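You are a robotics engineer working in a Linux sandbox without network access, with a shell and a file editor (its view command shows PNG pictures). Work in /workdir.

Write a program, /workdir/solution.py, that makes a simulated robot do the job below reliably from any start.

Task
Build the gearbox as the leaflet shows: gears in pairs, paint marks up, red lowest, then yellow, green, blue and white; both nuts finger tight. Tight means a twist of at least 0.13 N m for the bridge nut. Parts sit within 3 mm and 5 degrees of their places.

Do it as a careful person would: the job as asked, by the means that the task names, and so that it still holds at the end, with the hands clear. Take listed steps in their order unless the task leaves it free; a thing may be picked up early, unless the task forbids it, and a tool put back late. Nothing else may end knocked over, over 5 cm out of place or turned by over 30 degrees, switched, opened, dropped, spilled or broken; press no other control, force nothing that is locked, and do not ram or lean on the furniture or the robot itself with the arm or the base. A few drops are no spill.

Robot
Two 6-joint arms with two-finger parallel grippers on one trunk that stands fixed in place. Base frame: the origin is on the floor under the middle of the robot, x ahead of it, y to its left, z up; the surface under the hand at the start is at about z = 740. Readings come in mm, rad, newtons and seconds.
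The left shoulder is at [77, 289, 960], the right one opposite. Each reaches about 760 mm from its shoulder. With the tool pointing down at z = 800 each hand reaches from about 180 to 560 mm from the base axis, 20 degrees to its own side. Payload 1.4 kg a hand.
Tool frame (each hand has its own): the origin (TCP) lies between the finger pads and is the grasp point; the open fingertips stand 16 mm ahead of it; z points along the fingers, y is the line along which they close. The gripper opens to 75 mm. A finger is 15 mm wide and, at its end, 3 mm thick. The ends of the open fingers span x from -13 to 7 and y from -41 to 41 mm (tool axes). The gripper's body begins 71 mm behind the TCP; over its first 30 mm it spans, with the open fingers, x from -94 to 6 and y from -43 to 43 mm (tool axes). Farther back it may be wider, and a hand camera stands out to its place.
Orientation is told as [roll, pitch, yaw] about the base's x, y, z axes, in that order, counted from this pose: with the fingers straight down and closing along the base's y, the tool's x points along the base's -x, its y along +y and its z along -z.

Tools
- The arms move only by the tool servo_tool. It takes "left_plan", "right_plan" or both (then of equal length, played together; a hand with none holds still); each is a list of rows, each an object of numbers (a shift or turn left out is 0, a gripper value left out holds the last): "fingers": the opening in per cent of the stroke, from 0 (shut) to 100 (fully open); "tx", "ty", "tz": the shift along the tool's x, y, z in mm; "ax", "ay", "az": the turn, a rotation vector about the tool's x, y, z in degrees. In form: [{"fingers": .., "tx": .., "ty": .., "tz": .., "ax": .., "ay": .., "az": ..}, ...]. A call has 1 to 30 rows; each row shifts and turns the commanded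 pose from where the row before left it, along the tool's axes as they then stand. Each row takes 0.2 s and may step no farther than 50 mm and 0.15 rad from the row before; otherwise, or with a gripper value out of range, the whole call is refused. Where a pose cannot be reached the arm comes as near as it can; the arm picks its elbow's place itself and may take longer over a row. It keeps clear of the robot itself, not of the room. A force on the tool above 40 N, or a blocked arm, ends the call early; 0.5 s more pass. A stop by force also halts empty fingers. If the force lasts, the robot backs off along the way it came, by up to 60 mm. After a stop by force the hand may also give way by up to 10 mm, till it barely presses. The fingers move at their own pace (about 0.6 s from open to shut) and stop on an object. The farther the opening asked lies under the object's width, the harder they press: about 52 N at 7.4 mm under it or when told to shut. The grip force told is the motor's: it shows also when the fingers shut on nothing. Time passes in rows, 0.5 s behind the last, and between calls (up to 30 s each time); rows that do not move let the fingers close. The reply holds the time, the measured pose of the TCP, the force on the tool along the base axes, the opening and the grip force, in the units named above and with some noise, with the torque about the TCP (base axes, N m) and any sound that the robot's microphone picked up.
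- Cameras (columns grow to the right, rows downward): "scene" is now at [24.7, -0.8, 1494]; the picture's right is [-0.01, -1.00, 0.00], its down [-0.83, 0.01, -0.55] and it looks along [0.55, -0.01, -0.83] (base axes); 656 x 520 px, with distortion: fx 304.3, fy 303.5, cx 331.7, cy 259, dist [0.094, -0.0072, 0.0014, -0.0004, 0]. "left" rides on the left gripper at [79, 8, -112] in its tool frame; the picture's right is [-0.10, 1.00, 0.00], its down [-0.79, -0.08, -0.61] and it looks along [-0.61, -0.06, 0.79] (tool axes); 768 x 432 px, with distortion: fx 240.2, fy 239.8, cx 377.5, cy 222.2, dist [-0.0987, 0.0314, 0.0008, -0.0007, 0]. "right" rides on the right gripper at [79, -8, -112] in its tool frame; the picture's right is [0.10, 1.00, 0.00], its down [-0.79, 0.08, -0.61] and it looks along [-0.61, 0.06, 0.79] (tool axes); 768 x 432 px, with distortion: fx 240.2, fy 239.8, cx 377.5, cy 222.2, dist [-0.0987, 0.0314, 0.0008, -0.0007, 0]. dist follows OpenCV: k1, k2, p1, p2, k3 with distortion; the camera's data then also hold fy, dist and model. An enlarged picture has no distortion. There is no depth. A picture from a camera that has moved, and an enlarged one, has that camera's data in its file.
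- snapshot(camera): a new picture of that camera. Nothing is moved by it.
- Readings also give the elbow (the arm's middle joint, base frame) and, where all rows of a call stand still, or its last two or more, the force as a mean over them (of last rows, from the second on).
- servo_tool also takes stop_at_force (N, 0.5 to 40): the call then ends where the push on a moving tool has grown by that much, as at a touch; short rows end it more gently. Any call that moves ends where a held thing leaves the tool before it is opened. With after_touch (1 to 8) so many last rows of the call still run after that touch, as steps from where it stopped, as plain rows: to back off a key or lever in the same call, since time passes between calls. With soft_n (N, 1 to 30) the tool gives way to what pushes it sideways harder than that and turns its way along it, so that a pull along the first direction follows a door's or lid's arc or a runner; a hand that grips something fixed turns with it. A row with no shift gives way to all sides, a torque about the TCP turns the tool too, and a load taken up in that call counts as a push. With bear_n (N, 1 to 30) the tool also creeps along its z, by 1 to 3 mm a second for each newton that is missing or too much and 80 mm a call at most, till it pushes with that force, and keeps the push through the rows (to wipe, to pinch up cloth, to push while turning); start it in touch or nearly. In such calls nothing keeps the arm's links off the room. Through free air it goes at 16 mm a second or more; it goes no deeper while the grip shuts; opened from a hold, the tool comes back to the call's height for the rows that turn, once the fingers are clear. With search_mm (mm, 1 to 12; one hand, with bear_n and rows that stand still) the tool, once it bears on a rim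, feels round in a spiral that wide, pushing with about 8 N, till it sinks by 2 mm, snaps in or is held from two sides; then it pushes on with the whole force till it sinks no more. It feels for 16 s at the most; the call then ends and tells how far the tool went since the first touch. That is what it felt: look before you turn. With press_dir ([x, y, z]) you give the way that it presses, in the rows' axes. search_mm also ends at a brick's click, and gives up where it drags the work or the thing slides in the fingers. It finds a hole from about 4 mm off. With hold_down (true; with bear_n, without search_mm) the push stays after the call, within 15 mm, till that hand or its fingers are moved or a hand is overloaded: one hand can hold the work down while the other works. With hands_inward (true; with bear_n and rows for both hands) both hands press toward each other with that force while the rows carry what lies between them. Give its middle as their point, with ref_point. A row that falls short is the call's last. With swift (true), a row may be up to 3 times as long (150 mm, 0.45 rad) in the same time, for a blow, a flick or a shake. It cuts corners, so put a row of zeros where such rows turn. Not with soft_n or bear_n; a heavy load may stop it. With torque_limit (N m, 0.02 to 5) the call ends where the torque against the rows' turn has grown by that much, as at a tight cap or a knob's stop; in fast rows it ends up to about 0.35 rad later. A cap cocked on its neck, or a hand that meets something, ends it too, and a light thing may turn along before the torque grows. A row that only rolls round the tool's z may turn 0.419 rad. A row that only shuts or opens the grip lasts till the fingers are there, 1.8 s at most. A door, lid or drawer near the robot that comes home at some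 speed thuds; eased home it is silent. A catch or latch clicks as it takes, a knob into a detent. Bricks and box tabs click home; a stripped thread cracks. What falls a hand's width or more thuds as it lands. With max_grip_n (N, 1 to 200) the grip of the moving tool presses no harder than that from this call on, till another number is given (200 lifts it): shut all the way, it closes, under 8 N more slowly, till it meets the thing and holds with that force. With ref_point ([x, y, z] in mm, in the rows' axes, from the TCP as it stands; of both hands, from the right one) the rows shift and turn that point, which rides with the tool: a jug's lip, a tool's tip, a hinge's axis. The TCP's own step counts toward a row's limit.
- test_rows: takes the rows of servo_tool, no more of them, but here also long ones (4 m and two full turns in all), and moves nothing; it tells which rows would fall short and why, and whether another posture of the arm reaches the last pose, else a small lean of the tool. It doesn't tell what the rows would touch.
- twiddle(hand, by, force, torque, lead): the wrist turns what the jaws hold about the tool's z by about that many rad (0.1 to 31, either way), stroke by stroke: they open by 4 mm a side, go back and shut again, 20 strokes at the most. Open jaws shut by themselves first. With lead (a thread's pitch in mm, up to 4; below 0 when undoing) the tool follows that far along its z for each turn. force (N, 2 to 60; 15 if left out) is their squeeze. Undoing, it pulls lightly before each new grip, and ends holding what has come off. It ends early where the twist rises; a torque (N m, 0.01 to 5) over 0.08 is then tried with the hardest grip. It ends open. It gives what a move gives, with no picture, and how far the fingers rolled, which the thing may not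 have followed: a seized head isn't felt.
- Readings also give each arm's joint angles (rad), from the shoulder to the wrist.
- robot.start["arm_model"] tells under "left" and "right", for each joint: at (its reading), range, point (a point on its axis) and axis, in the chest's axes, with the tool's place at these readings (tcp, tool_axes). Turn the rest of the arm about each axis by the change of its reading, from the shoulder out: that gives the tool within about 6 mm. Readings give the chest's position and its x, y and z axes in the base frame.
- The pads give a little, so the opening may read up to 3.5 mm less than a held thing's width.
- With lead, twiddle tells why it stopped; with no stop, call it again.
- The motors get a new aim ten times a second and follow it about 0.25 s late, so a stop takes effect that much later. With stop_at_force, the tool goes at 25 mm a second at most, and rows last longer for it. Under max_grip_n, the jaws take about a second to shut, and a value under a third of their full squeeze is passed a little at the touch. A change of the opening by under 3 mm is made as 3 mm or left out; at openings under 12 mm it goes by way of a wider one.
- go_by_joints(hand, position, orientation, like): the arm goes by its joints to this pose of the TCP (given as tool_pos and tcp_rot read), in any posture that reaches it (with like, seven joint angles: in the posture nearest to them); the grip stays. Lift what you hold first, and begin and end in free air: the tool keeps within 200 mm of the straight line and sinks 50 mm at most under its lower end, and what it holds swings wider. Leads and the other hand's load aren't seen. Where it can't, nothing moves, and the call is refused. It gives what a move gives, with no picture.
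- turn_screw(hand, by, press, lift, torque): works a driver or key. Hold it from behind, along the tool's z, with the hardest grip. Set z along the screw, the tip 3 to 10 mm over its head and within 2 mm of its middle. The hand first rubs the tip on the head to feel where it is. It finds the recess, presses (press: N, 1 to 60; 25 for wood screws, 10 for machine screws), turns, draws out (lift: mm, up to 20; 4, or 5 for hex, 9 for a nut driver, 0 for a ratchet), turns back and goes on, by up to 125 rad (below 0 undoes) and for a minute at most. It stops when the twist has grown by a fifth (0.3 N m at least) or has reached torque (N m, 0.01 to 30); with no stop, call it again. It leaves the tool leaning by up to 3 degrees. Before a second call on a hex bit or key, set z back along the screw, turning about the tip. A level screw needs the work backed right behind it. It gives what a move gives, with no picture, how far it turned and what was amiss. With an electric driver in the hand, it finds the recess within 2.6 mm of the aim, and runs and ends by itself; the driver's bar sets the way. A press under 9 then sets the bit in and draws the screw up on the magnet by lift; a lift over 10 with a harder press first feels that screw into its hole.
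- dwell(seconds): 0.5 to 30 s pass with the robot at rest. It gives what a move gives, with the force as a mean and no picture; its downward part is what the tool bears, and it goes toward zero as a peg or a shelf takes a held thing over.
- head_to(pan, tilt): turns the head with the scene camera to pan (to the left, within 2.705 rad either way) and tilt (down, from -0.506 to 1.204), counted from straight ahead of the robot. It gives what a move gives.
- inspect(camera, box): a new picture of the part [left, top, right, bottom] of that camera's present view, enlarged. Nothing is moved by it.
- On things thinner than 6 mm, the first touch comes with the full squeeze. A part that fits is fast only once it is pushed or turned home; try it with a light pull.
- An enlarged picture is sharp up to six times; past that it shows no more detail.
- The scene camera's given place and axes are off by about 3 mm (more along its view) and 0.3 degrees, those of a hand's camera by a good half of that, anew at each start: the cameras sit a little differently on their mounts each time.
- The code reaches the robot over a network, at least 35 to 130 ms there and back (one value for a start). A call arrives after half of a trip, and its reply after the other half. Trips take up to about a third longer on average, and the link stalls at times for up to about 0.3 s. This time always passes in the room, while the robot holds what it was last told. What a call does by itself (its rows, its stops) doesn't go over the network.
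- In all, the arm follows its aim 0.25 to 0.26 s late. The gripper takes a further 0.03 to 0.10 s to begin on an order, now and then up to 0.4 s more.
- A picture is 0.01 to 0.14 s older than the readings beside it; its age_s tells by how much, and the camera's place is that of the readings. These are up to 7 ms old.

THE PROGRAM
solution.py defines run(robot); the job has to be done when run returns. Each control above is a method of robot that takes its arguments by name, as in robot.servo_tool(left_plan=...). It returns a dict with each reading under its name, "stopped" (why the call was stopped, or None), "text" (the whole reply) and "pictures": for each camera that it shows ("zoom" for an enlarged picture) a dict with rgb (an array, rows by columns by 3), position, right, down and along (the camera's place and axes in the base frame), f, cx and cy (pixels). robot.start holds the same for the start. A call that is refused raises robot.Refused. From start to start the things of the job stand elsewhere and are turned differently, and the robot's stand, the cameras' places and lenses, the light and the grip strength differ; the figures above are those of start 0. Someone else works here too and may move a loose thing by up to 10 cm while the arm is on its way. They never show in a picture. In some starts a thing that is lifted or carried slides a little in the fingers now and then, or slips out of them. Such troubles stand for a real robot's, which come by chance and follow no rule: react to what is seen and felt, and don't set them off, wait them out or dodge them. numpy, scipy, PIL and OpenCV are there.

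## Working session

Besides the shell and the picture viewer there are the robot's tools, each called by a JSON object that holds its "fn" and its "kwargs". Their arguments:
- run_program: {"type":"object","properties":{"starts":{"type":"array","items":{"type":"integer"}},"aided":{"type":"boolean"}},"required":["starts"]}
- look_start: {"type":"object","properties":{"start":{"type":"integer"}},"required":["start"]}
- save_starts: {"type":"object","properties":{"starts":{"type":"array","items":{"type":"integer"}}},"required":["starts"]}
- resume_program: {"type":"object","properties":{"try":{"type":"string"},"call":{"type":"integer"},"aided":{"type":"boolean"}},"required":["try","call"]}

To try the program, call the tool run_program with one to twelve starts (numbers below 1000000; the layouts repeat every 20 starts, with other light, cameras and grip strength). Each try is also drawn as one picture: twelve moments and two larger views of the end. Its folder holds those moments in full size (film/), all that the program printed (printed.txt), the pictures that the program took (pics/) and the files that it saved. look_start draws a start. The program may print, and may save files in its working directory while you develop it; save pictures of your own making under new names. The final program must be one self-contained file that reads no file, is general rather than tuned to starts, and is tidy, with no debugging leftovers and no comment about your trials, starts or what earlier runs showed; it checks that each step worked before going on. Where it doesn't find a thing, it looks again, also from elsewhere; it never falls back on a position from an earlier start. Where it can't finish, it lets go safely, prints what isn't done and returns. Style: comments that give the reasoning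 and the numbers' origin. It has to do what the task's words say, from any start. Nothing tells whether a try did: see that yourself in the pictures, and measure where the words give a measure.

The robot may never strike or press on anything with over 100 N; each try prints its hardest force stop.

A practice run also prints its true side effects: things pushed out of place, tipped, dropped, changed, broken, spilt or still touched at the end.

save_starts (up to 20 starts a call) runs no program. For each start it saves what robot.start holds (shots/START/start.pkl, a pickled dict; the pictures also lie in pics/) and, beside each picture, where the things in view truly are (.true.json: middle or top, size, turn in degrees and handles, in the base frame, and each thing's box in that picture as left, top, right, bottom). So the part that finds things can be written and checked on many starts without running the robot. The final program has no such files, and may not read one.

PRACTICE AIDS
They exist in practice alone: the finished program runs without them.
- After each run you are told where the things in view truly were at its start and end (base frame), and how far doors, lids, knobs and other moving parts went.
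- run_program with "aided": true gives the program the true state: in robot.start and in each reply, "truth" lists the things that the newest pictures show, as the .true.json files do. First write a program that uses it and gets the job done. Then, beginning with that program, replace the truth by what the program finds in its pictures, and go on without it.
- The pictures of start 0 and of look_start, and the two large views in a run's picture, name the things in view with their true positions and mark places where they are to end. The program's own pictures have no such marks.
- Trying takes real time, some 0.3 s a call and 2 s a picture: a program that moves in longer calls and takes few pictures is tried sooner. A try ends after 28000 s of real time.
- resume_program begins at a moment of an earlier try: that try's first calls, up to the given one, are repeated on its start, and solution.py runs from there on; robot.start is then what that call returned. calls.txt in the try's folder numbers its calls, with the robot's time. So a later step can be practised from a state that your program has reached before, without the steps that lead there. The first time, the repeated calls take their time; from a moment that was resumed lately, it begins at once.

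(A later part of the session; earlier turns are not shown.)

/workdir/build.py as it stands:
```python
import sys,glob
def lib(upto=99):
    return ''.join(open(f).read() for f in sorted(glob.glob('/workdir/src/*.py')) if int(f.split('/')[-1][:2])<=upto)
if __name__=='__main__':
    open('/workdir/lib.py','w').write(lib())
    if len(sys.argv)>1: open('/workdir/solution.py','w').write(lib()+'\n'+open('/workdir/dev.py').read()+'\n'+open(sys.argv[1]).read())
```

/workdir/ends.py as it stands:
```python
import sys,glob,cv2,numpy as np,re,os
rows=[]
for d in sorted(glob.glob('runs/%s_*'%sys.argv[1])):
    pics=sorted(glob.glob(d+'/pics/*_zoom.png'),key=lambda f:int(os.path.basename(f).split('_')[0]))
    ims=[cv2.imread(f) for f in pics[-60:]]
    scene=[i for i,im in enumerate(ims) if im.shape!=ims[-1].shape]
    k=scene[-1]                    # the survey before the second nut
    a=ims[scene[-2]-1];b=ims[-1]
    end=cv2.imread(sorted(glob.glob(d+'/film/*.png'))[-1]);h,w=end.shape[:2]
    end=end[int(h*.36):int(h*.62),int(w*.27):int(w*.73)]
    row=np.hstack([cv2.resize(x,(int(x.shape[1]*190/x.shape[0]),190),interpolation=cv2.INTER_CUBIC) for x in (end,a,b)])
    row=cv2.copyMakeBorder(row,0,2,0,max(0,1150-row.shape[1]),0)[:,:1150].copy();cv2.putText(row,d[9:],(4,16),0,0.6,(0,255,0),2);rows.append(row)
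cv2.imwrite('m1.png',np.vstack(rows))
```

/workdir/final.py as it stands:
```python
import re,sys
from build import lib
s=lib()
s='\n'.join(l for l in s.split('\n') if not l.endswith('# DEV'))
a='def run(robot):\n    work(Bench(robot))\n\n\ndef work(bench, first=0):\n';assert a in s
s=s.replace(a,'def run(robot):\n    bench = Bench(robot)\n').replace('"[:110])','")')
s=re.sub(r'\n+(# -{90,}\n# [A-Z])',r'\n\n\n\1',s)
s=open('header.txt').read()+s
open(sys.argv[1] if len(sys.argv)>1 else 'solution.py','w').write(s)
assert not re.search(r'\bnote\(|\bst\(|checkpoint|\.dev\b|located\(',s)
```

```bash
cd /workdir && python3 final.py && cp solution.py final_v1.py && sed -n 1,25p solution.py && tail -32 solution.py && grep -c "open(" solution.py
```

```text
"""Builds the five-speed gearbox as its leaflet shows: the shafts, the collars, the gear pairs from red
to white, the sleeves, the bridge, and the two nuts.

The arms are soft and their readings are some degrees off, while the parts fit to half a millimetre.
So the arms first calibrate themselves by their cameras.  Then, for each part, the scene camera tells
where it is, and the hand's camera measures it before the grip, in the fingers, and against the place
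that it is going to.  Each step is checked by sight; a part that was moved or has fallen is looked
for, taken up as it lies, and put in again.
"""
from contextlib import suppress
from copy import copy
from functools import lru_cache
from itertools import combinations_with_replacement, product

import cv2
import numpy as np
import scipy.sparse as sparse
from scipy.sparse.csgraph import connected_components
from scipy.spatial.distance import cdist
from scipy.spatial.transform import Rotation


# ------------------------------------------------------------------------------------------------
# Geometry.  Lengths are in mm, angles in rad, everything in the base frame unless said otherwise.
# ------------------------------------------------------------------------------------------------

def let_go(bench, arm):
    """Leaves the work for good.  What cannot be put back is lowered till it rests on something."""
    with suppress(Trouble):
        withdraw(bench, arm)
    if arm.held:
        with suppress(Trouble):
            while arm.p[2] < arm.goal[0][2] + 6 and arm.goal[0][2] > MAT:
                arm.go(arm.goal[0] - 8 * UP, step=4)
        with suppress(Trouble):
            release(arm, HOVER)


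def run(robot):
    bench = Bench(robot)
    for index, part in enumerate(bench.kit.order):
        for attempt in range(ATTEMPTS):
            try:
                if attempt:
                    recover(bench, part)
                if not bench.calibrated:
                    bench.prepare()
                build(bench, part)
                break
            except Trouble as trouble:
                print(f"{part.name}: {trouble}")
        else:
            for arm in bench.arms:
                let_go(bench, arm)
            print("Not done:", ", ".join(part.name for part in bench.kit.order[index:]))
            return
    print("The gearbox is built, and both nuts are tight.")
0
```

{"fn": "run_program", "kwargs": {"starts": [142,143,144,145,146,147]}}

```text
start 142: the program ran to its end; ended at 1961 s after 998 calls; force stops 0; side effects: none; picture: runs/071_start142/film.png
truly, at the start (base frame, mm): thin gear shaft middle [590.0, 225.0, 829.0], turned -90.0 degrees; small thrust collar middle [360.0, 65.0, 756.0], turned -90.0 degrees; red marked bright gear middle [495.0, 240.0, 761.0], turned -90.0 degrees; yellow marked bright gear middle [375.0, 150.0, 761.0], turned -90.0 degrees; green marked bright gear middle [585.0, 150.0, 761.0], turned -90.0 degrees; blue marked bright gear middle [485.0, 160.0, 761.0], turned -90.0 degrees; white marked bright gear middle [390.0, 250.0, 761.0], turned -90.0 degrees; small shaft sleeve middle [355.0, 0.0, 758.0], turned -90.0 degrees; thick gear shaft middle [590.0, -295.0, 829.0], turned -90.0 degrees; large thrust collar middle [360.0, -125.0, 756.0], turned -90.0 degrees; red marked dark gear middle [375.0, -225.0, 761.0], turned -90.0 degrees; yellow marked dark gear middle [510.0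, -355.0, 761.0], turned -90.0 degrees; green marked dark gear middle [490.0, -235.0, 761.0], turned -90.0 degrees; blue marked dark gear middle [395.0, -345.0, 761.0], turned -90.0 degrees; white marked dark gear middle [587.0, -210.0, 761.0], turned -90.0 degrees; large shaft sleeve middle [355.0, -60.0, 758.0], turned -90.0 degrees
truly, at the end (base frame, mm): thin gear shaft middle [476.0, 8.0, 834.0], turned -118.0 degrees; small thrust collar middle [475.0, 7.0, 786.0], turned -101.0 degrees; red marked bright gear middle [476.0, 8.0, 799.0], turned -89.0 degrees; yellow marked bright gear middle [475.0, 8.0, 818.0], turned -71.0 degrees; green marked bright gear middle [476.0, 8.0, 837.0], turned -81.0 degrees; blue marked bright gear middle [476.0, 7.0, 856.0], turned -79.0 degrees; white marked bright gear middle [475.0, 7.0, 875.0], turned -89.0 degrees; small shaft sleeve middle [476.0, 8.0, 891.0], turned -65.0 degrees; thick gear shaft middle [475.0, -54.0, 834.0], turned -60.0 degrees; large thrust collar middle [475.0, -55.0, 786.0], turned -61.0 degrees; red marked dark gear middle [476.0, -54.0, 799.0], turned -44.0 degrees; yellow marked dark gear middle [476.0, -54.0, 818.0], turned -24.0 degrees; green marked dark gear middle [475.0, -54.0, 837.0], turned -39.0 degrees; blue marked dark gear middle [476.0, -54.0, 856.0], turned -23.0 degrees; white marked dark gear middle [476.0, -54.0, 875.0], turned -42.0 degrees; large shaft sleeve middle [476.0, -54.0, 891.0], turned -113.0 degrees
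The gearbox is built, and both nuts are tight.

start 143: the program ran to its end; ended at 2087 s after 1011 calls; force stops 0; side effects: none; picture: runs/071_start143/film.png
truly, at the start (base frame, mm): thin gear shaft middle [590.0, 225.0, 829.0], turned -90.0 degrees; small thrust collar middle [360.0, 65.0, 756.0], turned -90.0 degrees; red marked bright gear middle [495.0, 240.0, 761.0], turned -90.0 degrees; yellow marked bright gear middle [375.0, 150.0, 761.0], turned -90.0 degrees; green marked bright gear middle [585.0, 150.0, 761.0], turned -90.0 degrees; blue marked bright gear middle [485.0, 160.0, 761.0], turned -90.0 degrees; white marked bright gear middle [390.0, 250.0, 761.0], turned -90.0 degrees; small shaft sleeve middle [355.0, 0.0, 758.0], turned -90.0 degrees; thick gear shaft middle [590.0, -295.0, 829.0], turned -90.0 degrees; large thrust collar middle [360.0, -125.0, 756.0], turned -90.0 degrees; red marked dark gear middle [375.0, -225.0, 761.0], turned -90.0 degrees; yellow marked dark gear middle [510.0, -355.0, 761.0], turned -90.0 degrees; green marked dark gear middle [490.0, -235.0, 761.0], turned -90.0 degrees; blue marked dark gear middle [395.0, -345.0, 761.0], turned -90.0 degrees; white marked dark gear middle [587.0, -210.0, 761.0], turned -90.0 degrees; large shaft sleeve middle [355.0, -60.0, 758.0], turned -90.0 degrees
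truly, at the end (base frame, mm): thin gear shaft middle [476.0, 7.0, 834.0], turned -117.0 degrees; small thrust collar middle [476.0, 7.0, 786.0], turned -59.0 degrees; red marked bright gear middle [476.0, 8.0, 799.0], turned -89.0 degrees; yellow marked bright gear middle [476.0, 8.0, 818.0], turned -71.0 degrees; green marked bright gear middle [476.0, 7.0, 837.0], turned -80.0 degrees; blue marked bright gear middle [476.0, 7.0, 856.0], turned -135.0 degrees; white marked bright gear middle [476.0, 7.0, 875.0], turned -90.0 degrees; small shaft sleeve middle [476.0, 7.0, 891.0], turned -66.0 degrees; thick gear shaft middle [476.0, -55.0, 834.0], turned -61.0 degrees; large thrust collar middle [476.0, -55.0, 786.0], turned -60.0 degrees; red marked dark gear middle [476.0, -55.0, 799.0], turned -102.0 degrees; yellow marked dark gear middle [476.0, -54.0, 818.0], turned -54.0 degrees; green marked dark gear middle [476.0, -54.0, 837.0], turned -40.0 degrees; blue marked dark gear middle [476.0, -54.0, 856.0], turned -25.0 degrees; white marked dark gear middle [476.0, -54.0, 875.0], turned -41.0 degrees; large shaft sleeve middle [476.0, -54.0, 891.0], turned -41.0 degrees
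The gearbox is built, and both nuts are tight.

start 144: the program ran to its end; ended at 1986 s after 983 calls; force stops 0; side effects: none; picture: runs/071_start144/film.png
truly, at the start (base frame, mm): thin gear shaft middle [590.0, 225.0, 829.0], turned -90.0 degrees; small thrust collar middle [360.0, 65.0, 756.0], turned -90.0 degrees; red marked bright gear middle [495.0, 240.0, 761.0], turned -90.0 degrees; yellow marked bright gear middle [375.0, 150.0, 761.0], turned -90.0 degrees; green marked bright gear middle [585.0, 150.0, 761.0], turned -90.0 degrees; blue marked bright gear middle [485.0, 160.0, 761.0], turned -90.0 degrees; white marked bright gear middle [390.0, 250.0, 761.0], turned -90.0 degrees; small shaft sleeve middle [355.0, 0.0, 758.0], turned -90.0 degrees; thick gear shaft middle [590.0, -295.0, 829.0], turned -90.0 degrees; large thrust collar middle [360.0, -125.0, 756.0], turned -90.0 degrees; red marked dark gear middle [375.0, -225.0, 761.0], turned -90.0 degrees; yellow marked dark gear middle [510.0, -355.0, 761.0], turned -90.0 degrees; green marked dark gear middle [490.0, -235.0, 761.0], turned -90.0 degrees; blue marked dark gear middle [395.0, -345.0, 761.0], turned -90.0 degrees; white marked dark gear middle [587.0, -210.0, 761.0], turned -90.0 degrees; large shaft sleeve middle [355.0, -60.0, 758.0], turned -90.0 degrees
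truly, at the end (base frame, mm): thin gear shaft middle [476.0, 8.0, 834.0], turned -118.0 degrees; small thrust collar middle [476.0, 8.0, 786.0], turned -135.0 degrees; red marked bright gear middle [476.0, 8.0, 799.0], turned -89.0 degrees; yellow marked bright gear middle [476.0, 8.0, 818.0], turned -71.0 degrees; green marked bright gear middle [476.0, 8.0, 837.0], turned -81.0 degrees; blue marked bright gear middle [476.0, 8.0, 856.0], turned -79.0 degrees; white marked bright gear middle [476.0, 8.0, 875.0], turned -88.0 degrees; small shaft sleeve middle [476.0, 8.0, 891.0], turned -115.0 degrees; thick gear shaft middle [475.0, -54.0, 834.0], turned -59.0 degrees; large thrust collar middle [476.0, -54.0, 786.0], turned -34.0 degrees; red marked dark gear middle [475.0, -54.0, 799.0], turned -30.0 degrees; yellow marked dark gear middle [476.0, -54.0, 818.0], turned -7.0 degrees; green marked dark gear middle [475.0, -54.0, 837.0], turned -25.0 degrees; blue marked dark gear middle [475.0, -53.0, 856.0], turned -7.0 degrees; white marked dark gear middle [476.0, -53.0, 875.0], turned -26.0 degrees; large shaft sleeve middle [475.0, -54.0, 891.0], turned -94.0 degrees
The gearbox is built, and both nuts are tight.

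start 145: the program ran to its end; ended at 1910 s after 969 calls; force stops 0; side effects: none; picture: runs/071_start145/film.png
truly, at the start (base frame, mm): thin gear shaft middle [590.0, 225.0, 829.0], turned -90.0 degrees; small thrust collar middle [360.0, 65.0, 756.0], turned -90.0 degrees; red marked bright gear middle [495.0, 240.0, 761.0], turned -90.0 degrees; yellow marked bright gear middle [375.0, 150.0, 761.0], turned -90.0 degrees; green marked bright gear middle [585.0, 150.0, 761.0], turned -90.0 degrees; blue marked bright gear middle [485.0, 160.0, 761.0], turned -90.0 degrees; white marked bright gear middle [390.0, 250.0, 761.0], turned -90.0 degrees; small shaft sleeve middle [355.0, 0.0, 758.0], turned -90.0 degrees; thick gear shaft middle [590.0, -295.0, 829.0], turned -90.0 degrees; large thrust collar middle [360.0, -125.0, 756.0], turned -90.0 degrees; red marked dark gear middle [375.0, -225.0, 761.0], turned -90.0 degrees; yellow marked dark gear middle [510.0, -355.0, 761.0], turned -90.0 degrees; green marked dark gear middle [490.0, -235.0, 761.0], turned -90.0 degrees; blue marked dark gear middle [395.0, -345.0, 761.0], turned -90.0 degrees; white marked dark gear middle [587.0, -210.0, 761.0], turned -90.0 degrees; large shaft sleeve middle [355.0, -60.0, 758.0], turned -90.0 degrees
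truly, at the end (base frame, mm): thin gear shaft middle [475.0, 8.0, 834.0], turned -118.0 degrees; small thrust collar middle [476.0, 8.0, 786.0], turned -59.0 degrees; red marked bright gear middle [476.0, 8.0, 799.0], turned -89.0 degrees; yellow marked bright gear middle [475.0, 8.0, 818.0], turned -70.0 degrees; green marked bright gear middle [476.0, 8.0, 837.0], turned -66.0 degrees; blue marked bright gear middle [476.0, 7.0, 856.0], turned -79.0 degrees; white marked bright gear middle [475.0, 8.0, 875.0], turned -88.0 degrees; small shaft sleeve middle [475.0, 8.0, 891.0], turned -65.0 degrees; thick gear shaft middle [475.0, -54.0, 834.0], turned -60.0 degrees; large thrust collar middle [475.0, -54.0, 786.0], turned -61.0 degrees; red marked dark gear middle [475.0, -55.0, 799.0], turned -44.0 degrees; yellow marked dark gear middle [475.0, -54.0, 818.0], turned -10.0 degrees; green marked dark gear middle [475.0, -54.0, 837.0], turned -39.0 degrees; blue marked dark gear middle [476.0, -55.0, 856.0], turned -23.0 degrees; white marked dark gear middle [475.0, -54.0, 875.0], turned -41.0 degrees; large shaft sleeve middle [475.0, -54.0, 891.0], turned -41.0 degrees
The gearbox is built, and both nuts are tight.

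start 146: the program ran to its end; ended at 1989 s after 1032 calls; force stops 0; side effects: none; picture: runs/071_start146/film.png
truly, at the start (base frame, mm): thin gear shaft middle [590.0, 225.0, 829.0], turned -90.0 degrees; small thrust collar middle [360.0, 65.0, 756.0], turned -90.0 degrees; red marked bright gear middle [495.0, 240.0, 761.0], turned -90.0 degrees; yellow marked bright gear middle [375.0, 150.0, 761.0], turned -90.0 degrees; green marked bright gear middle [585.0, 150.0, 761.0], turned -90.0 degrees; blue marked bright gear middle [485.0, 160.0, 761.0], turned -90.0 degrees; white marked bright gear middle [390.0, 250.0, 761.0], turned -90.0 degrees; small shaft sleeve middle [355.0, 0.0, 758.0], turned -90.0 degrees; thick gear shaft middle [590.0, -295.0, 829.0], turned -90.0 degrees; large thrust collar middle [360.0, -125.0, 756.0], turned -90.0 degrees; red marked dark gear middle [375.0, -225.0, 761.0], turned -90.0 degrees; yellow marked dark gear middle [510.0, -355.0, 761.0], turned -90.0 degrees; green marked dark gear middle [490.0, -235.0, 761.0], turned -90.0 degrees; blue marked dark gear middle [395.0, -345.0, 761.0], turned -90.0 degrees; white marked dark gear middle [587.0, -210.0, 761.0], turned -90.0 degrees; large shaft sleeve middle [355.0, -60.0, 758.0], turned -90.0 degrees
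truly, at the end (base frame, mm): thin gear shaft middle [475.0, 8.0, 834.0], turned -117.0 degrees; small thrust collar middle [475.0, 8.0, 786.0], turned -59.0 degrees; red marked bright gear middle [475.0, 8.0, 799.0], turned -89.0 degrees; yellow marked bright gear middle [475.0, 8.0, 818.0], turned -57.0 degrees; green marked bright gear middle [475.0, 8.0, 837.0], turned -81.0 degrees; blue marked bright gear middle [475.0, 8.0, 856.0], turned -79.0 degrees; white marked bright gear middle [475.0, 7.0, 875.0], turned -74.0 degrees; small shaft sleeve middle [475.0, 8.0, 891.0], turned -80.0 degrees; thick gear shaft middle [475.0, -54.0, 834.0], turned -60.0 degrees; large thrust collar middle [475.0, -54.0, 786.0], turned -61.0 degrees; red marked dark gear middle [475.0, -54.0, 799.0], turned -45.0 degrees; yellow marked dark gear middle [475.0, -54.0, 818.0], turned -82.0 degrees; green marked dark gear middle [475.0, -54.0, 837.0], turned -40.0 degrees; blue marked dark gear middle [475.0, -54.0, 856.0], turned -23.0 degrees; white marked dark gear middle [475.0, -54.0, 875.0], turned -41.0 degrees; large shaft sleeve middle [475.0, -54.0, 891.0], turned -41.0 degrees
red dark gear: the right arm was stopped: stopped in row 6 (right hand): the held thing left the tool; the commanded pose is now the measured one
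The gearbox is built, and both nuts are tight.

start 147: the program ran to its end; ended at 2080 s after 1056 calls; force stops 0; side effects: none; picture: runs/071_start147/film.png
truly, at the start (base frame, mm): thin gear shaft middle [590.0, 225.0, 829.0], turned -90.0 degrees; small thrust collar middle [360.0, 65.0, 756.0], turned -90.0 degrees; red marked bright gear middle [495.0, 240.0, 761.0], turned -90.0 degrees; yellow marked bright gear middle [375.0, 150.0, 761.0], turned -90.0 degrees; green marked bright gear middle [585.0, 150.0, 761.0], turned -90.0 degrees; blue marked bright gear middle [485.0, 160.0, 761.0], turned -90.0 degrees; white marked bright gear middle [390.0, 250.0, 761.0], turned -90.0 degrees; small shaft sleeve middle [355.0, 0.0, 758.0], turned -90.0 degrees; thick gear shaft middle [590.0, -295.0, 829.0], turned -90.0 degrees; large thrust collar middle [360.0, -125.0, 756.0], turned -90.0 degrees; red marked dark gear middle [375.0, -225.0, 761.0], turned -90.0 degrees; yellow marked dark gear middle [510.0, -355.0, 761.0], turned -90.0 degrees; green marked dark gear middle [490.0, -235.0, 761.0], turned -90.0 degrees; blue marked dark gear middle [395.0, -345.0, 761.0], turned -90.0 degrees; white marked dark gear middle [587.0, -210.0, 761.0], turned -90.0 degrees; large shaft sleeve middle [355.0, -60.0, 758.0], turned -90.0 degrees
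truly, at the end (base frame, mm): thin gear shaft middle [476.0, 8.0, 834.0], turned -102.0 degrees; small thrust collar middle [476.0, 8.0, 786.0], turned -59.0 degrees; red marked bright gear middle [476.0, 8.0, 799.0], turned -88.0 degrees; yellow marked bright gear middle [476.0, 8.0, 818.0], turned -50.0 degrees; green marked bright gear middle [476.0, 8.0, 837.0], turned -81.0 degrees; blue marked bright gear middle [476.0, 8.0, 856.0], turned -78.0 degrees; white marked bright gear middle [475.0, 8.0, 875.0], turned -88.0 degrees; small shaft sleeve middle [476.0, 8.0, 891.0], turned -95.0 degrees; thick gear shaft middle [475.0, -54.0, 834.0], turned -60.0 degrees; large thrust collar middle [475.0, -54.0, 786.0], turned -90.0 degrees; red marked dark gear middle [475.0, -54.0, 799.0], turned -102.0 degrees; yellow marked dark gear middle [476.0, -54.0, 818.0], turned -24.0 degrees; green marked dark gear middle [475.0, -54.0, 837.0], turned -39.0 degrees; blue marked dark gear middle [475.0, -54.0, 856.0], turned -23.0 degrees; white marked dark gear middle [475.0, -54.0, 875.0], turned -41.0 degrees; large shaft sleeve middle [476.0, -54.0, 891.0], turned -128.0 degrees
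green bright gear: the left arm was stopped: stopped in row 6 (left hand): the held thing left the tool; the commanded pose is now the measured one
white bright gear: the left arm was stopped: stopped in row 5 (left hand): the held thing left the tool; the commanded pose is now the measured one
The gearbox is built, and both nuts are tight.
```

```bash
cd /workdir && cmp solution.py final_v1.py && echo same && wc solution.py && python3 ends.py 071 && ls -la m1.png
```

```text
same
  2434  16819 125451 solution.py
-rw-r--r-- 1 agent agent 1918807 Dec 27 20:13 m1.png
```

View /workdir/m1.png

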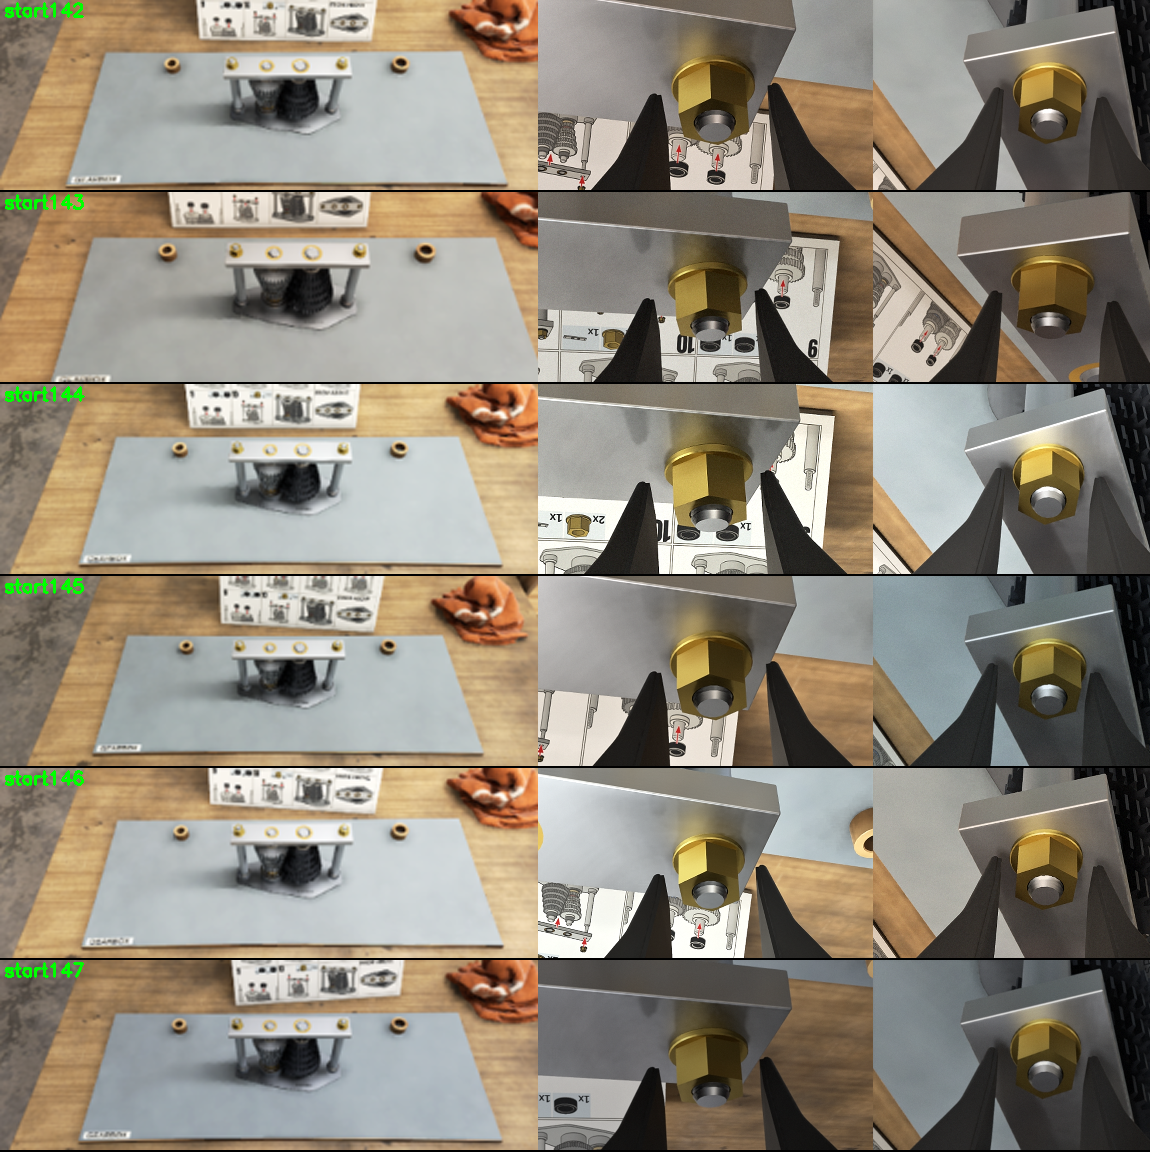

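```bash
cd /workdir && cat ends.py && ls runs | tail -20 && cat runs/071*142/printed.txt | tail -20
```

```text
import sys,glob,cv2,numpy as np,re,os
rows=[]
for d in sorted(glob.glob('runs/%s_*'%sys.argv[1])):
    pics=sorted(glob.glob(d+'/pics/*_zoom.png'),key=lambda f:int(os.path.basename(f).split('_')[0]))
    ims=[cv2.imread(f) for f in pics[-60:]]
    scene=[i for i,im in enumerate(ims) if im.shape!=ims[-1].shape]
    k=scene[-1]                    # the survey before the second nut
    a=ims[scene[-2]-1];b=ims[-1]
    end=cv2.imread(sorted(glob.glob(d+'/film/*.png'))[-1]);h,w=end.shape[:2]
    end=end[int(h*.36):int(h*.62),int(w*.27):int(w*.73)]
    row=np.hstack([cv2.resize(x,(int(x.shape[1]*190/x.shape[0]),190),interpolation=cv2.INTER_CUBIC) for x in (end,a,b)])
    row=cv2.copyMakeBorder(row,0,2,0,max(0,1150-row.shape[1]),0)[:,:1150].copy();cv2.putText(row,d[9:],(4,16),0,0.6,(0,255,0),2);rows.append(row)
cv2.imwrite('m1.png',np.vstack(rows))
067_start129
067_start131
067_start132
067_start133
067_start134
067_start135
068_start132
069_start136
069_start137
069_start138
069_start139
069_start140
069_start141
070_start140
071_start142
071_start143
071_start144
071_start145
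071_start146
071_start147
The gearbox is built, and both nuts are tight.
```

{"fn": "run_program", "kwargs": {"starts": [148,149,150,151,152,153]}}

```text
start 148: the program ran to its end; ended at 1920 s after 990 calls; force stops 0; side effects: none; picture: runs/072_start148/film.png
truly, at the start (base frame, mm): thin gear shaft middle [590.0, 225.0, 829.0], turned -90.0 degrees; small thrust collar middle [360.0, 65.0, 756.0], turned -90.0 degrees; red marked bright gear middle [495.0, 240.0, 761.0], turned -90.0 degrees; yellow marked bright gear middle [375.0, 150.0, 761.0], turned -90.0 degrees; green marked bright gear middle [585.0, 150.0, 761.0], turned -90.0 degrees; blue marked bright gear middle [485.0, 160.0, 761.0], turned -90.0 degrees; white marked bright gear middle [390.0, 250.0, 761.0], turned -90.0 degrees; small shaft sleeve middle [355.0, 0.0, 758.0], turned -90.0 degrees; thick gear shaft middle [590.0, -295.0, 829.0], turned -90.0 degrees; large thrust collar middle [360.0, -125.0, 756.0], turned -90.0 degrees; red marked dark gear middle [375.0, -225.0, 761.0], turned -90.0 degrees; yellow marked dark gear middle [510.0, -355.0, 761.0], turned -90.0 degrees; green marked dark gear middle [490.0, -235.0, 761.0], turned -90.0 degrees; blue marked dark gear middle [395.0, -345.0, 761.0], turned -90.0 degrees; white marked dark gear middle [587.0, -210.0, 761.0], turned -90.0 degrees; large shaft sleeve middle [355.0, -60.0, 758.0], turned -90.0 degrees
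truly, at the end (base frame, mm): thin gear shaft middle [476.0, 8.0, 834.0], turned -118.0 degrees; small thrust collar middle [476.0, 8.0, 786.0], turned -102.0 degrees; red marked bright gear middle [476.0, 8.0, 799.0], turned -89.0 degrees; yellow marked bright gear middle [476.0, 8.0, 818.0], turned -58.0 degrees; green marked bright gear middle [476.0, 8.0, 837.0], turned -81.0 degrees; blue marked bright gear middle [476.0, 8.0, 856.0], turned -65.0 degrees; white marked bright gear middle [476.0, 8.0, 875.0], turned -88.0 degrees; small shaft sleeve middle [475.0, 8.0, 891.0], turned -66.0 degrees; thick gear shaft middle [475.0, -54.0, 834.0], turned -60.0 degrees; large thrust collar middle [475.0, -54.0, 786.0], turned -61.0 degrees; red marked dark gear middle [475.0, -54.0, 799.0], turned -44.0 degrees; yellow marked dark gear middle [475.0, -54.0, 818.0], turned -67.0 degrees; green marked dark gear middle [475.0, -54.0, 837.0], turned -97.0 degrees; blue marked dark gear middle [475.0, -54.0, 856.0], turned -24.0 degrees; white marked dark gear middle [475.0, -53.0, 875.0], turned -41.0 degrees; large shaft sleeve middle [475.0, -54.0, 891.0], turned -127.0 degrees
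The gearbox is built, and both nuts are tight.

start 149: the program ran to its end; ended at 1920 s after 970 calls; force stops 0; side effects: none; picture: runs/072_start149/film.png
truly, at the start (base frame, mm): thin gear shaft middle [590.0, 225.0, 829.0], turned -90.0 degrees; small thrust collar middle [360.0, 65.0, 756.0], turned -90.0 degrees; red marked bright gear middle [495.0, 240.0, 761.0], turned -90.0 degrees; yellow marked bright gear middle [375.0, 150.0, 761.0], turned -90.0 degrees; green marked bright gear middle [585.0, 150.0, 761.0], turned -90.0 degrees; blue marked bright gear middle [485.0, 160.0, 761.0], turned -90.0 degrees; white marked bright gear middle [390.0, 250.0, 761.0], turned -90.0 degrees; small shaft sleeve middle [355.0, 0.0, 758.0], turned -90.0 degrees; thick gear shaft middle [590.0, -295.0, 829.0], turned -90.0 degrees; large thrust collar middle [360.0, -125.0, 756.0], turned -90.0 degrees; red marked dark gear middle [375.0, -225.0, 761.0], turned -90.0 degrees; yellow marked dark gear middle [510.0, -355.0, 761.0], turned -90.0 degrees; green marked dark gear middle [490.0, -235.0, 761.0], turned -90.0 degrees; blue marked dark gear middle [395.0, -345.0, 761.0], turned -90.0 degrees; white marked dark gear middle [587.0, -210.0, 761.0], turned -90.0 degrees; large shaft sleeve middle [355.0, -60.0, 758.0], turned -90.0 degrees
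truly, at the end (base frame, mm): thin gear shaft middle [476.0, 8.0, 834.0], turned -119.0 degrees; small thrust collar middle [475.0, 8.0, 786.0], turned -120.0 degrees; red marked bright gear middle [476.0, 8.0, 799.0], turned -133.0 degrees; yellow marked bright gear middle [476.0, 8.0, 818.0], turned -115.0 degrees; green marked bright gear middle [475.0, 8.0, 837.0], turned -125.0 degrees; blue marked bright gear middle [475.0, 8.0, 856.0], turned -122.0 degrees; white marked bright gear middle [475.0, 8.0, 875.0], turned -118.0 degrees; small shaft sleeve middle [476.0, 8.0, 891.0], turned -23.0 degrees; thick gear shaft middle [475.0, -54.0, 834.0], turned -60.0 degrees; large thrust collar middle [475.0, -54.0, 786.0], turned -90.0 degrees; red marked dark gear middle [475.0, -54.0, 799.0], turned -44.0 degrees; yellow marked dark gear middle [475.0, -54.0, 818.0], turned -24.0 degrees; green marked dark gear middle [475.0, -54.0, 837.0], turned -39.0 degrees; blue marked dark gear middle [475.0, -54.0, 856.0], turned -23.0 degrees; white marked dark gear middle [475.0, -54.0, 875.0], turned -40.0 degrees; large shaft sleeve middle [475.0, -54.0, 891.0], turned -128.0 degrees
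The gearbox is built, and both nuts are tight.

start 150: the program ran to its end; ended at 1986 s after 985 calls; force stops 0; side effects: none; picture: runs/072_start150/film.png
truly, at the start (base frame, mm): thin gear shaft middle [590.0, 225.0, 829.0], turned -90.0 degrees; small thrust collar middle [360.0, 65.0, 756.0], turned -90.0 degrees; red marked bright gear middle [495.0, 240.0, 761.0], turned -90.0 degrees; yellow marked bright gear middle [375.0, 150.0, 761.0], turned -90.0 degrees; green marked bright gear middle [585.0, 150.0, 761.0], turned -90.0 degrees; blue marked bright gear middle [485.0, 160.0, 761.0], turned -90.0 degrees; white marked bright gear middle [390.0, 250.0, 761.0], turned -90.0 degrees; small shaft sleeve middle [355.0, 0.0, 758.0], turned -90.0 degrees; thick gear shaft middle [590.0, -295.0, 829.0], turned -90.0 degrees; large thrust collar middle [360.0, -125.0, 756.0], turned -90.0 degrees; red marked dark gear middle [375.0, -225.0, 761.0], turned -90.0 degrees; yellow marked dark gear middle [510.0, -355.0, 761.0], turned -90.0 degrees; green marked dark gear middle [490.0, -235.0, 761.0], turned -90.0 degrees; blue marked dark gear middle [395.0, -345.0, 761.0], turned -90.0 degrees; white marked dark gear middle [587.0, -210.0, 761.0], turned -90.0 degrees; large shaft sleeve middle [355.0, -60.0, 758.0], turned -90.0 degrees
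truly, at the end (base frame, mm): thin gear shaft middle [476.0, 8.0, 834.0], turned -117.0 degrees; small thrust collar middle [476.0, 8.0, 786.0], turned -59.0 degrees; red marked bright gear middle [476.0, 8.0, 799.0], turned -89.0 degrees; yellow marked bright gear middle [476.0, 8.0, 818.0], turned -72.0 degrees; green marked bright gear middle [476.0, 8.0, 837.0], turned -81.0 degrees; blue marked bright gear middle [476.0, 8.0, 856.0], turned -79.0 degrees; white marked bright gear middle [475.0, 8.0, 875.0], turned -103.0 degrees; small shaft sleeve middle [476.0, 8.0, 891.0], turned -47.0 degrees; thick gear shaft middle [475.0, -54.0, 834.0], turned -60.0 degrees; large thrust collar middle [475.0, -54.0, 786.0], turned -105.0 degrees; red marked dark gear middle [475.0, -54.0, 799.0], turned -45.0 degrees; yellow marked dark gear middle [475.0, -54.0, 818.0], turned -81.0 degrees; green marked dark gear middle [475.0, -54.0, 837.0], turned -39.0 degrees; blue marked dark gear middle [475.0, -54.0, 856.0], turned -23.0 degrees; white marked dark gear middle [475.0, -54.0, 875.0], turned -40.0 degrees; large shaft sleeve middle [475.0, -54.0, 891.0], turned -128.0 degrees
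thin sleeve: the thin sleeve is not to be seen where it should be
The gearbox is built, and both nuts are tight.

start 151: the program ran to its end; ended at 1964 s after 972 calls; force stops 0; side effects: none; picture: runs/072_start151/film.png
truly, at the start (base frame, mm): thin gear shaft middle [590.0, 225.0, 829.0], turned -90.0 degrees; small thrust collar middle [360.0, 65.0, 756.0], turned -90.0 degrees; red marked bright gear middle [495.0, 240.0, 761.0], turned -90.0 degrees; yellow marked bright gear middle [375.0, 150.0, 761.0], turned -90.0 degrees; green marked bright gear middle [585.0, 150.0, 761.0], turned -90.0 degrees; blue marked bright gear middle [485.0, 160.0, 761.0], turned -90.0 degrees; white marked bright gear middle [390.0, 250.0, 761.0], turned -90.0 degrees; small shaft sleeve middle [355.0, 0.0, 758.0], turned -90.0 degrees; thick gear shaft middle [590.0, -295.0, 829.0], turned -90.0 degrees; large thrust collar middle [360.0, -125.0, 756.0], turned -90.0 degrees; red marked dark gear middle [375.0, -225.0, 761.0], turned -90.0 degrees; yellow marked dark gear middle [510.0, -355.0, 761.0], turned -90.0 degrees; green marked dark gear middle [490.0, -235.0, 761.0], turned -90.0 degrees; blue marked dark gear middle [395.0, -345.0, 761.0], turned -90.0 degrees; white marked dark gear middle [587.0, -210.0, 761.0], turned -90.0 degrees; large shaft sleeve middle [355.0, -60.0, 758.0], turned -90.0 degrees
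truly, at the end (base frame, mm): thin gear shaft middle [476.0, 8.0, 834.0], turned -118.0 degrees; small thrust collar middle [476.0, 8.0, 786.0], turned -101.0 degrees; red marked bright gear middle [476.0, 8.0, 799.0], turned -89.0 degrees; yellow marked bright gear middle [476.0, 7.0, 818.0], turned -71.0 degrees; green marked bright gear middle [476.0, 8.0, 837.0], turned -81.0 degrees; blue marked bright gear middle [476.0, 7.0, 856.0], turned -79.0 degrees; white marked bright gear middle [476.0, 7.0, 875.0], turned -111.0 degrees; small shaft sleeve middle [475.0, 8.0, 891.0], turned -37.0 degrees; thick gear shaft middle [476.0, -54.0, 834.0], turned -60.0 degrees; large thrust collar middle [476.0, -54.0, 786.0], turned -61.0 degrees; red marked dark gear middle [476.0, -54.0, 799.0], turned -44.0 degrees; yellow marked dark gear middle [476.0, -54.0, 818.0], turned -24.0 degrees; green marked dark gear middle [475.0, -54.0, 837.0], turned -40.0 degrees; blue marked dark gear middle [476.0, -54.0, 856.0], turned -23.0 degrees; white marked dark gear middle [475.0, -54.0, 875.0], turned -40.0 degrees; large shaft sleeve middle [475.0, -54.0, 891.0], turned -127.0 degrees
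The gearbox is built, and both nuts are tight.

start 152: the program ran to its end; ended at 1931 s after 1007 calls; force stops 0; side effects: none; picture: runs/072_start152/film.png
truly, at the start (base frame, mm): thin gear shaft middle [590.0, 225.0, 829.0], turned -90.0 degrees; small thrust collar middle [360.0, 65.0, 756.0], turned -90.0 degrees; red marked bright gear middle [495.0, 240.0, 761.0], turned -90.0 degrees; yellow marked bright gear middle [375.0, 150.0, 761.0], turned -90.0 degrees; green marked bright gear middle [585.0, 150.0, 761.0], turned -90.0 degrees; blue marked bright gear middle [485.0, 160.0, 761.0], turned -90.0 degrees; white marked bright gear middle [390.0, 250.0, 761.0], turned -90.0 degrees; small shaft sleeve middle [355.0, 0.0, 758.0], turned -90.0 degrees; thick gear shaft middle [590.0, -295.0, 829.0], turned -90.0 degrees; large thrust collar middle [360.0, -125.0, 756.0], turned -90.0 degrees; red marked dark gear middle [375.0, -225.0, 761.0], turned -90.0 degrees; yellow marked dark gear middle [510.0, -355.0, 761.0], turned -90.0 degrees; green marked dark gear middle [490.0, -235.0, 761.0], turned -90.0 degrees; blue marked dark gear middle [395.0, -345.0, 761.0], turned -90.0 degrees; white marked dark gear middle [587.0, -210.0, 761.0], turned -90.0 degrees; large shaft sleeve middle [355.0, -60.0, 758.0], turned -90.0 degrees
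truly, at the end (base frame, mm): thin gear shaft middle [476.0, 8.0, 834.0], turned -101.0 degrees; small thrust collar middle [476.0, 8.0, 786.0], turned -59.0 degrees; red marked bright gear middle [476.0, 8.0, 799.0], turned -89.0 degrees; yellow marked bright gear middle [475.0, 8.0, 818.0], turned -72.0 degrees; green marked bright gear middle [476.0, 8.0, 837.0], turned -81.0 degrees; blue marked bright gear middle [475.0, 8.0, 856.0], turned -78.0 degrees; white marked bright gear middle [476.0, 8.0, 875.0], turned -103.0 degrees; small shaft sleeve middle [476.0, 8.0, 891.0], turned -95.0 degrees; thick gear shaft middle [475.0, -54.0, 834.0], turned -60.0 degrees; large thrust collar middle [475.0, -54.0, 786.0], turned -105.0 degrees; red marked dark gear middle [475.0, -54.0, 799.0], turned -44.0 degrees; yellow marked dark gear middle [475.0, -54.0, 818.0], turned -81.0 degrees; green marked dark gear middle [475.0, -54.0, 837.0], turned -39.0 degrees; blue marked dark gear middle [475.0, -54.0, 856.0], turned -24.0 degrees; white marked dark gear middle [475.0, -54.0, 875.0], turned -40.0 degrees; large shaft sleeve middle [475.0, -54.0, 891.0], turned -157.0 degrees
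blue dark gear: the right arm was stopped: stopped in row 5 (right hand): the held thing left the tool; the commanded pose is now the measured one
The gearbox is built, and both nuts are tight.

start 153: the program ran to its end; ended at 2027 s after 1020 calls; force stops 0; side effects: none; picture: runs/072_start153/film.png
truly, at the start (base frame, mm): thin gear shaft middle [590.0, 225.0, 829.0], turned -90.0 degrees; small thrust collar middle [360.0, 65.0, 756.0], turned -90.0 degrees; red marked bright gear middle [495.0, 240.0, 761.0], turned -90.0 degrees; yellow marked bright gear middle [375.0, 150.0, 761.0], turned -90.0 degrees; green marked bright gear middle [585.0, 150.0, 761.0], turned -90.0 degrees; blue marked bright gear middle [485.0, 160.0, 761.0], turned -90.0 degrees; white marked bright gear middle [390.0, 250.0, 761.0], turned -90.0 degrees; small shaft sleeve middle [355.0, 0.0, 758.0], turned -90.0 degrees; thick gear shaft middle [590.0, -295.0, 829.0], turned -90.0 degrees; large thrust collar middle [360.0, -125.0, 756.0], turned -90.0 degrees; red marked dark gear middle [375.0, -225.0, 761.0], turned -90.0 degrees; yellow marked dark gear middle [510.0, -355.0, 761.0], turned -90.0 degrees; green marked dark gear middle [490.0, -235.0, 761.0], turned -90.0 degrees; blue marked dark gear middle [395.0, -345.0, 761.0], turned -90.0 degrees; white marked dark gear middle [587.0, -210.0, 761.0], turned -90.0 degrees; large shaft sleeve middle [355.0, -60.0, 758.0], turned -90.0 degrees
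truly, at the end (base frame, mm): thin gear shaft middle [476.0, 7.0, 834.0], turned -118.0 degrees; small thrust collar middle [476.0, 7.0, 786.0], turned -58.0 degrees; red marked bright gear middle [476.0, 8.0, 799.0], turned -89.0 degrees; yellow marked bright gear middle [475.0, 7.0, 818.0], turned -71.0 degrees; green marked bright gear middle [476.0, 7.0, 837.0], turned -67.0 degrees; blue marked bright gear middle [475.0, 7.0, 856.0], turned -79.0 degrees; white marked bright gear middle [476.0, 7.0, 875.0], turned -89.0 degrees; small shaft sleeve middle [475.0, 8.0, 891.0], turned -51.0 degrees; thick gear shaft middle [476.0, -54.0, 834.0], turned -60.0 degrees; large thrust collar middle [475.0, -55.0, 786.0], turned -61.0 degrees; red marked dark gear middle [475.0, -55.0, 799.0], turned -44.0 degrees; yellow marked dark gear middle [476.0, -55.0, 818.0], turned -81.0 degrees; green marked dark gear middle [476.0, -54.0, 837.0], turned -40.0 degrees; blue marked dark gear middle [476.0, -54.0, 856.0], turned -24.0 degrees; white marked dark gear middle [475.0, -54.0, 875.0], turned -35.0 degrees; large shaft sleeve middle [476.0, -54.0, 891.0], turned -41.0 degrees
white dark gear: the right arm was stopped: stopped in row 5 (right hand): the held thing left the tool; the commanded pose is now the measured one
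The gearbox is built, and both nuts are tight.
```

```bash
cd /workdir && python3 ends.py 072
```

```text
(no output)
```

View /workdir/m1.png

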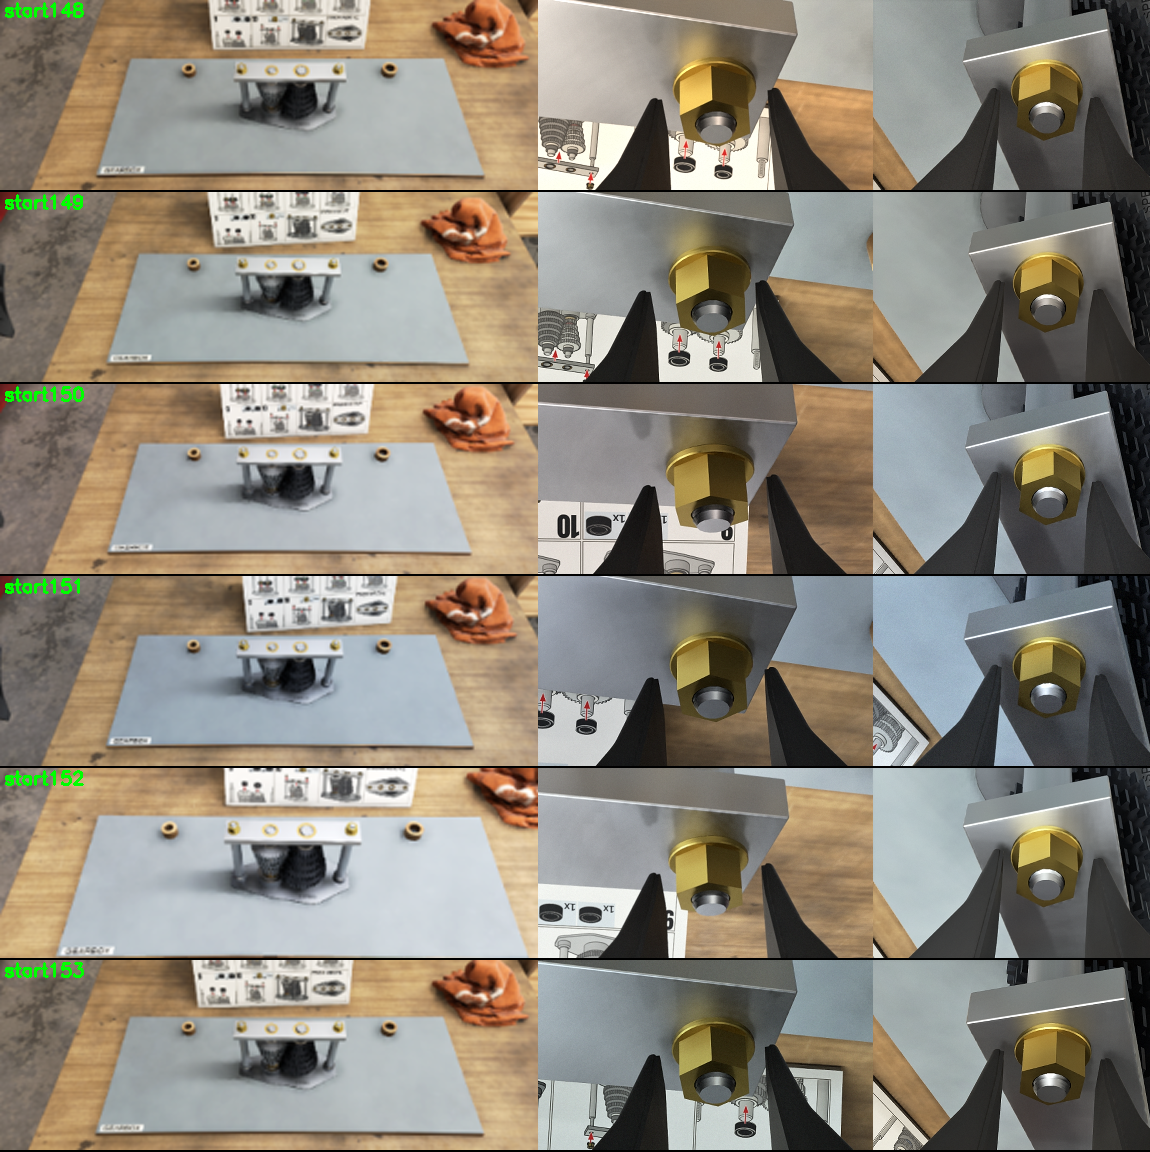

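```bash
cd /workdir && ls runs/072_start150 && grep -n "not to be seen where" solution.py && wc -l runs/072_start150/calls.txt && sed -n 1,5p runs/072_start150/calls.txt | cut -c1-200 && ls runs/072_start150/pics | wc -l
```

```text
calls.txt
film
film.png
pics
printed.txt
solution.py
1171:    raise Trouble(f"the {part.name} is not to be seen where it should be")
985 runs/072_start150/calls.txt
1 1.1 s go_by_joints
2 2.7 s go_by_joints
3 4.0 s head_to
4 4.2 s snapshot
5 4.3 s inspect
548
```

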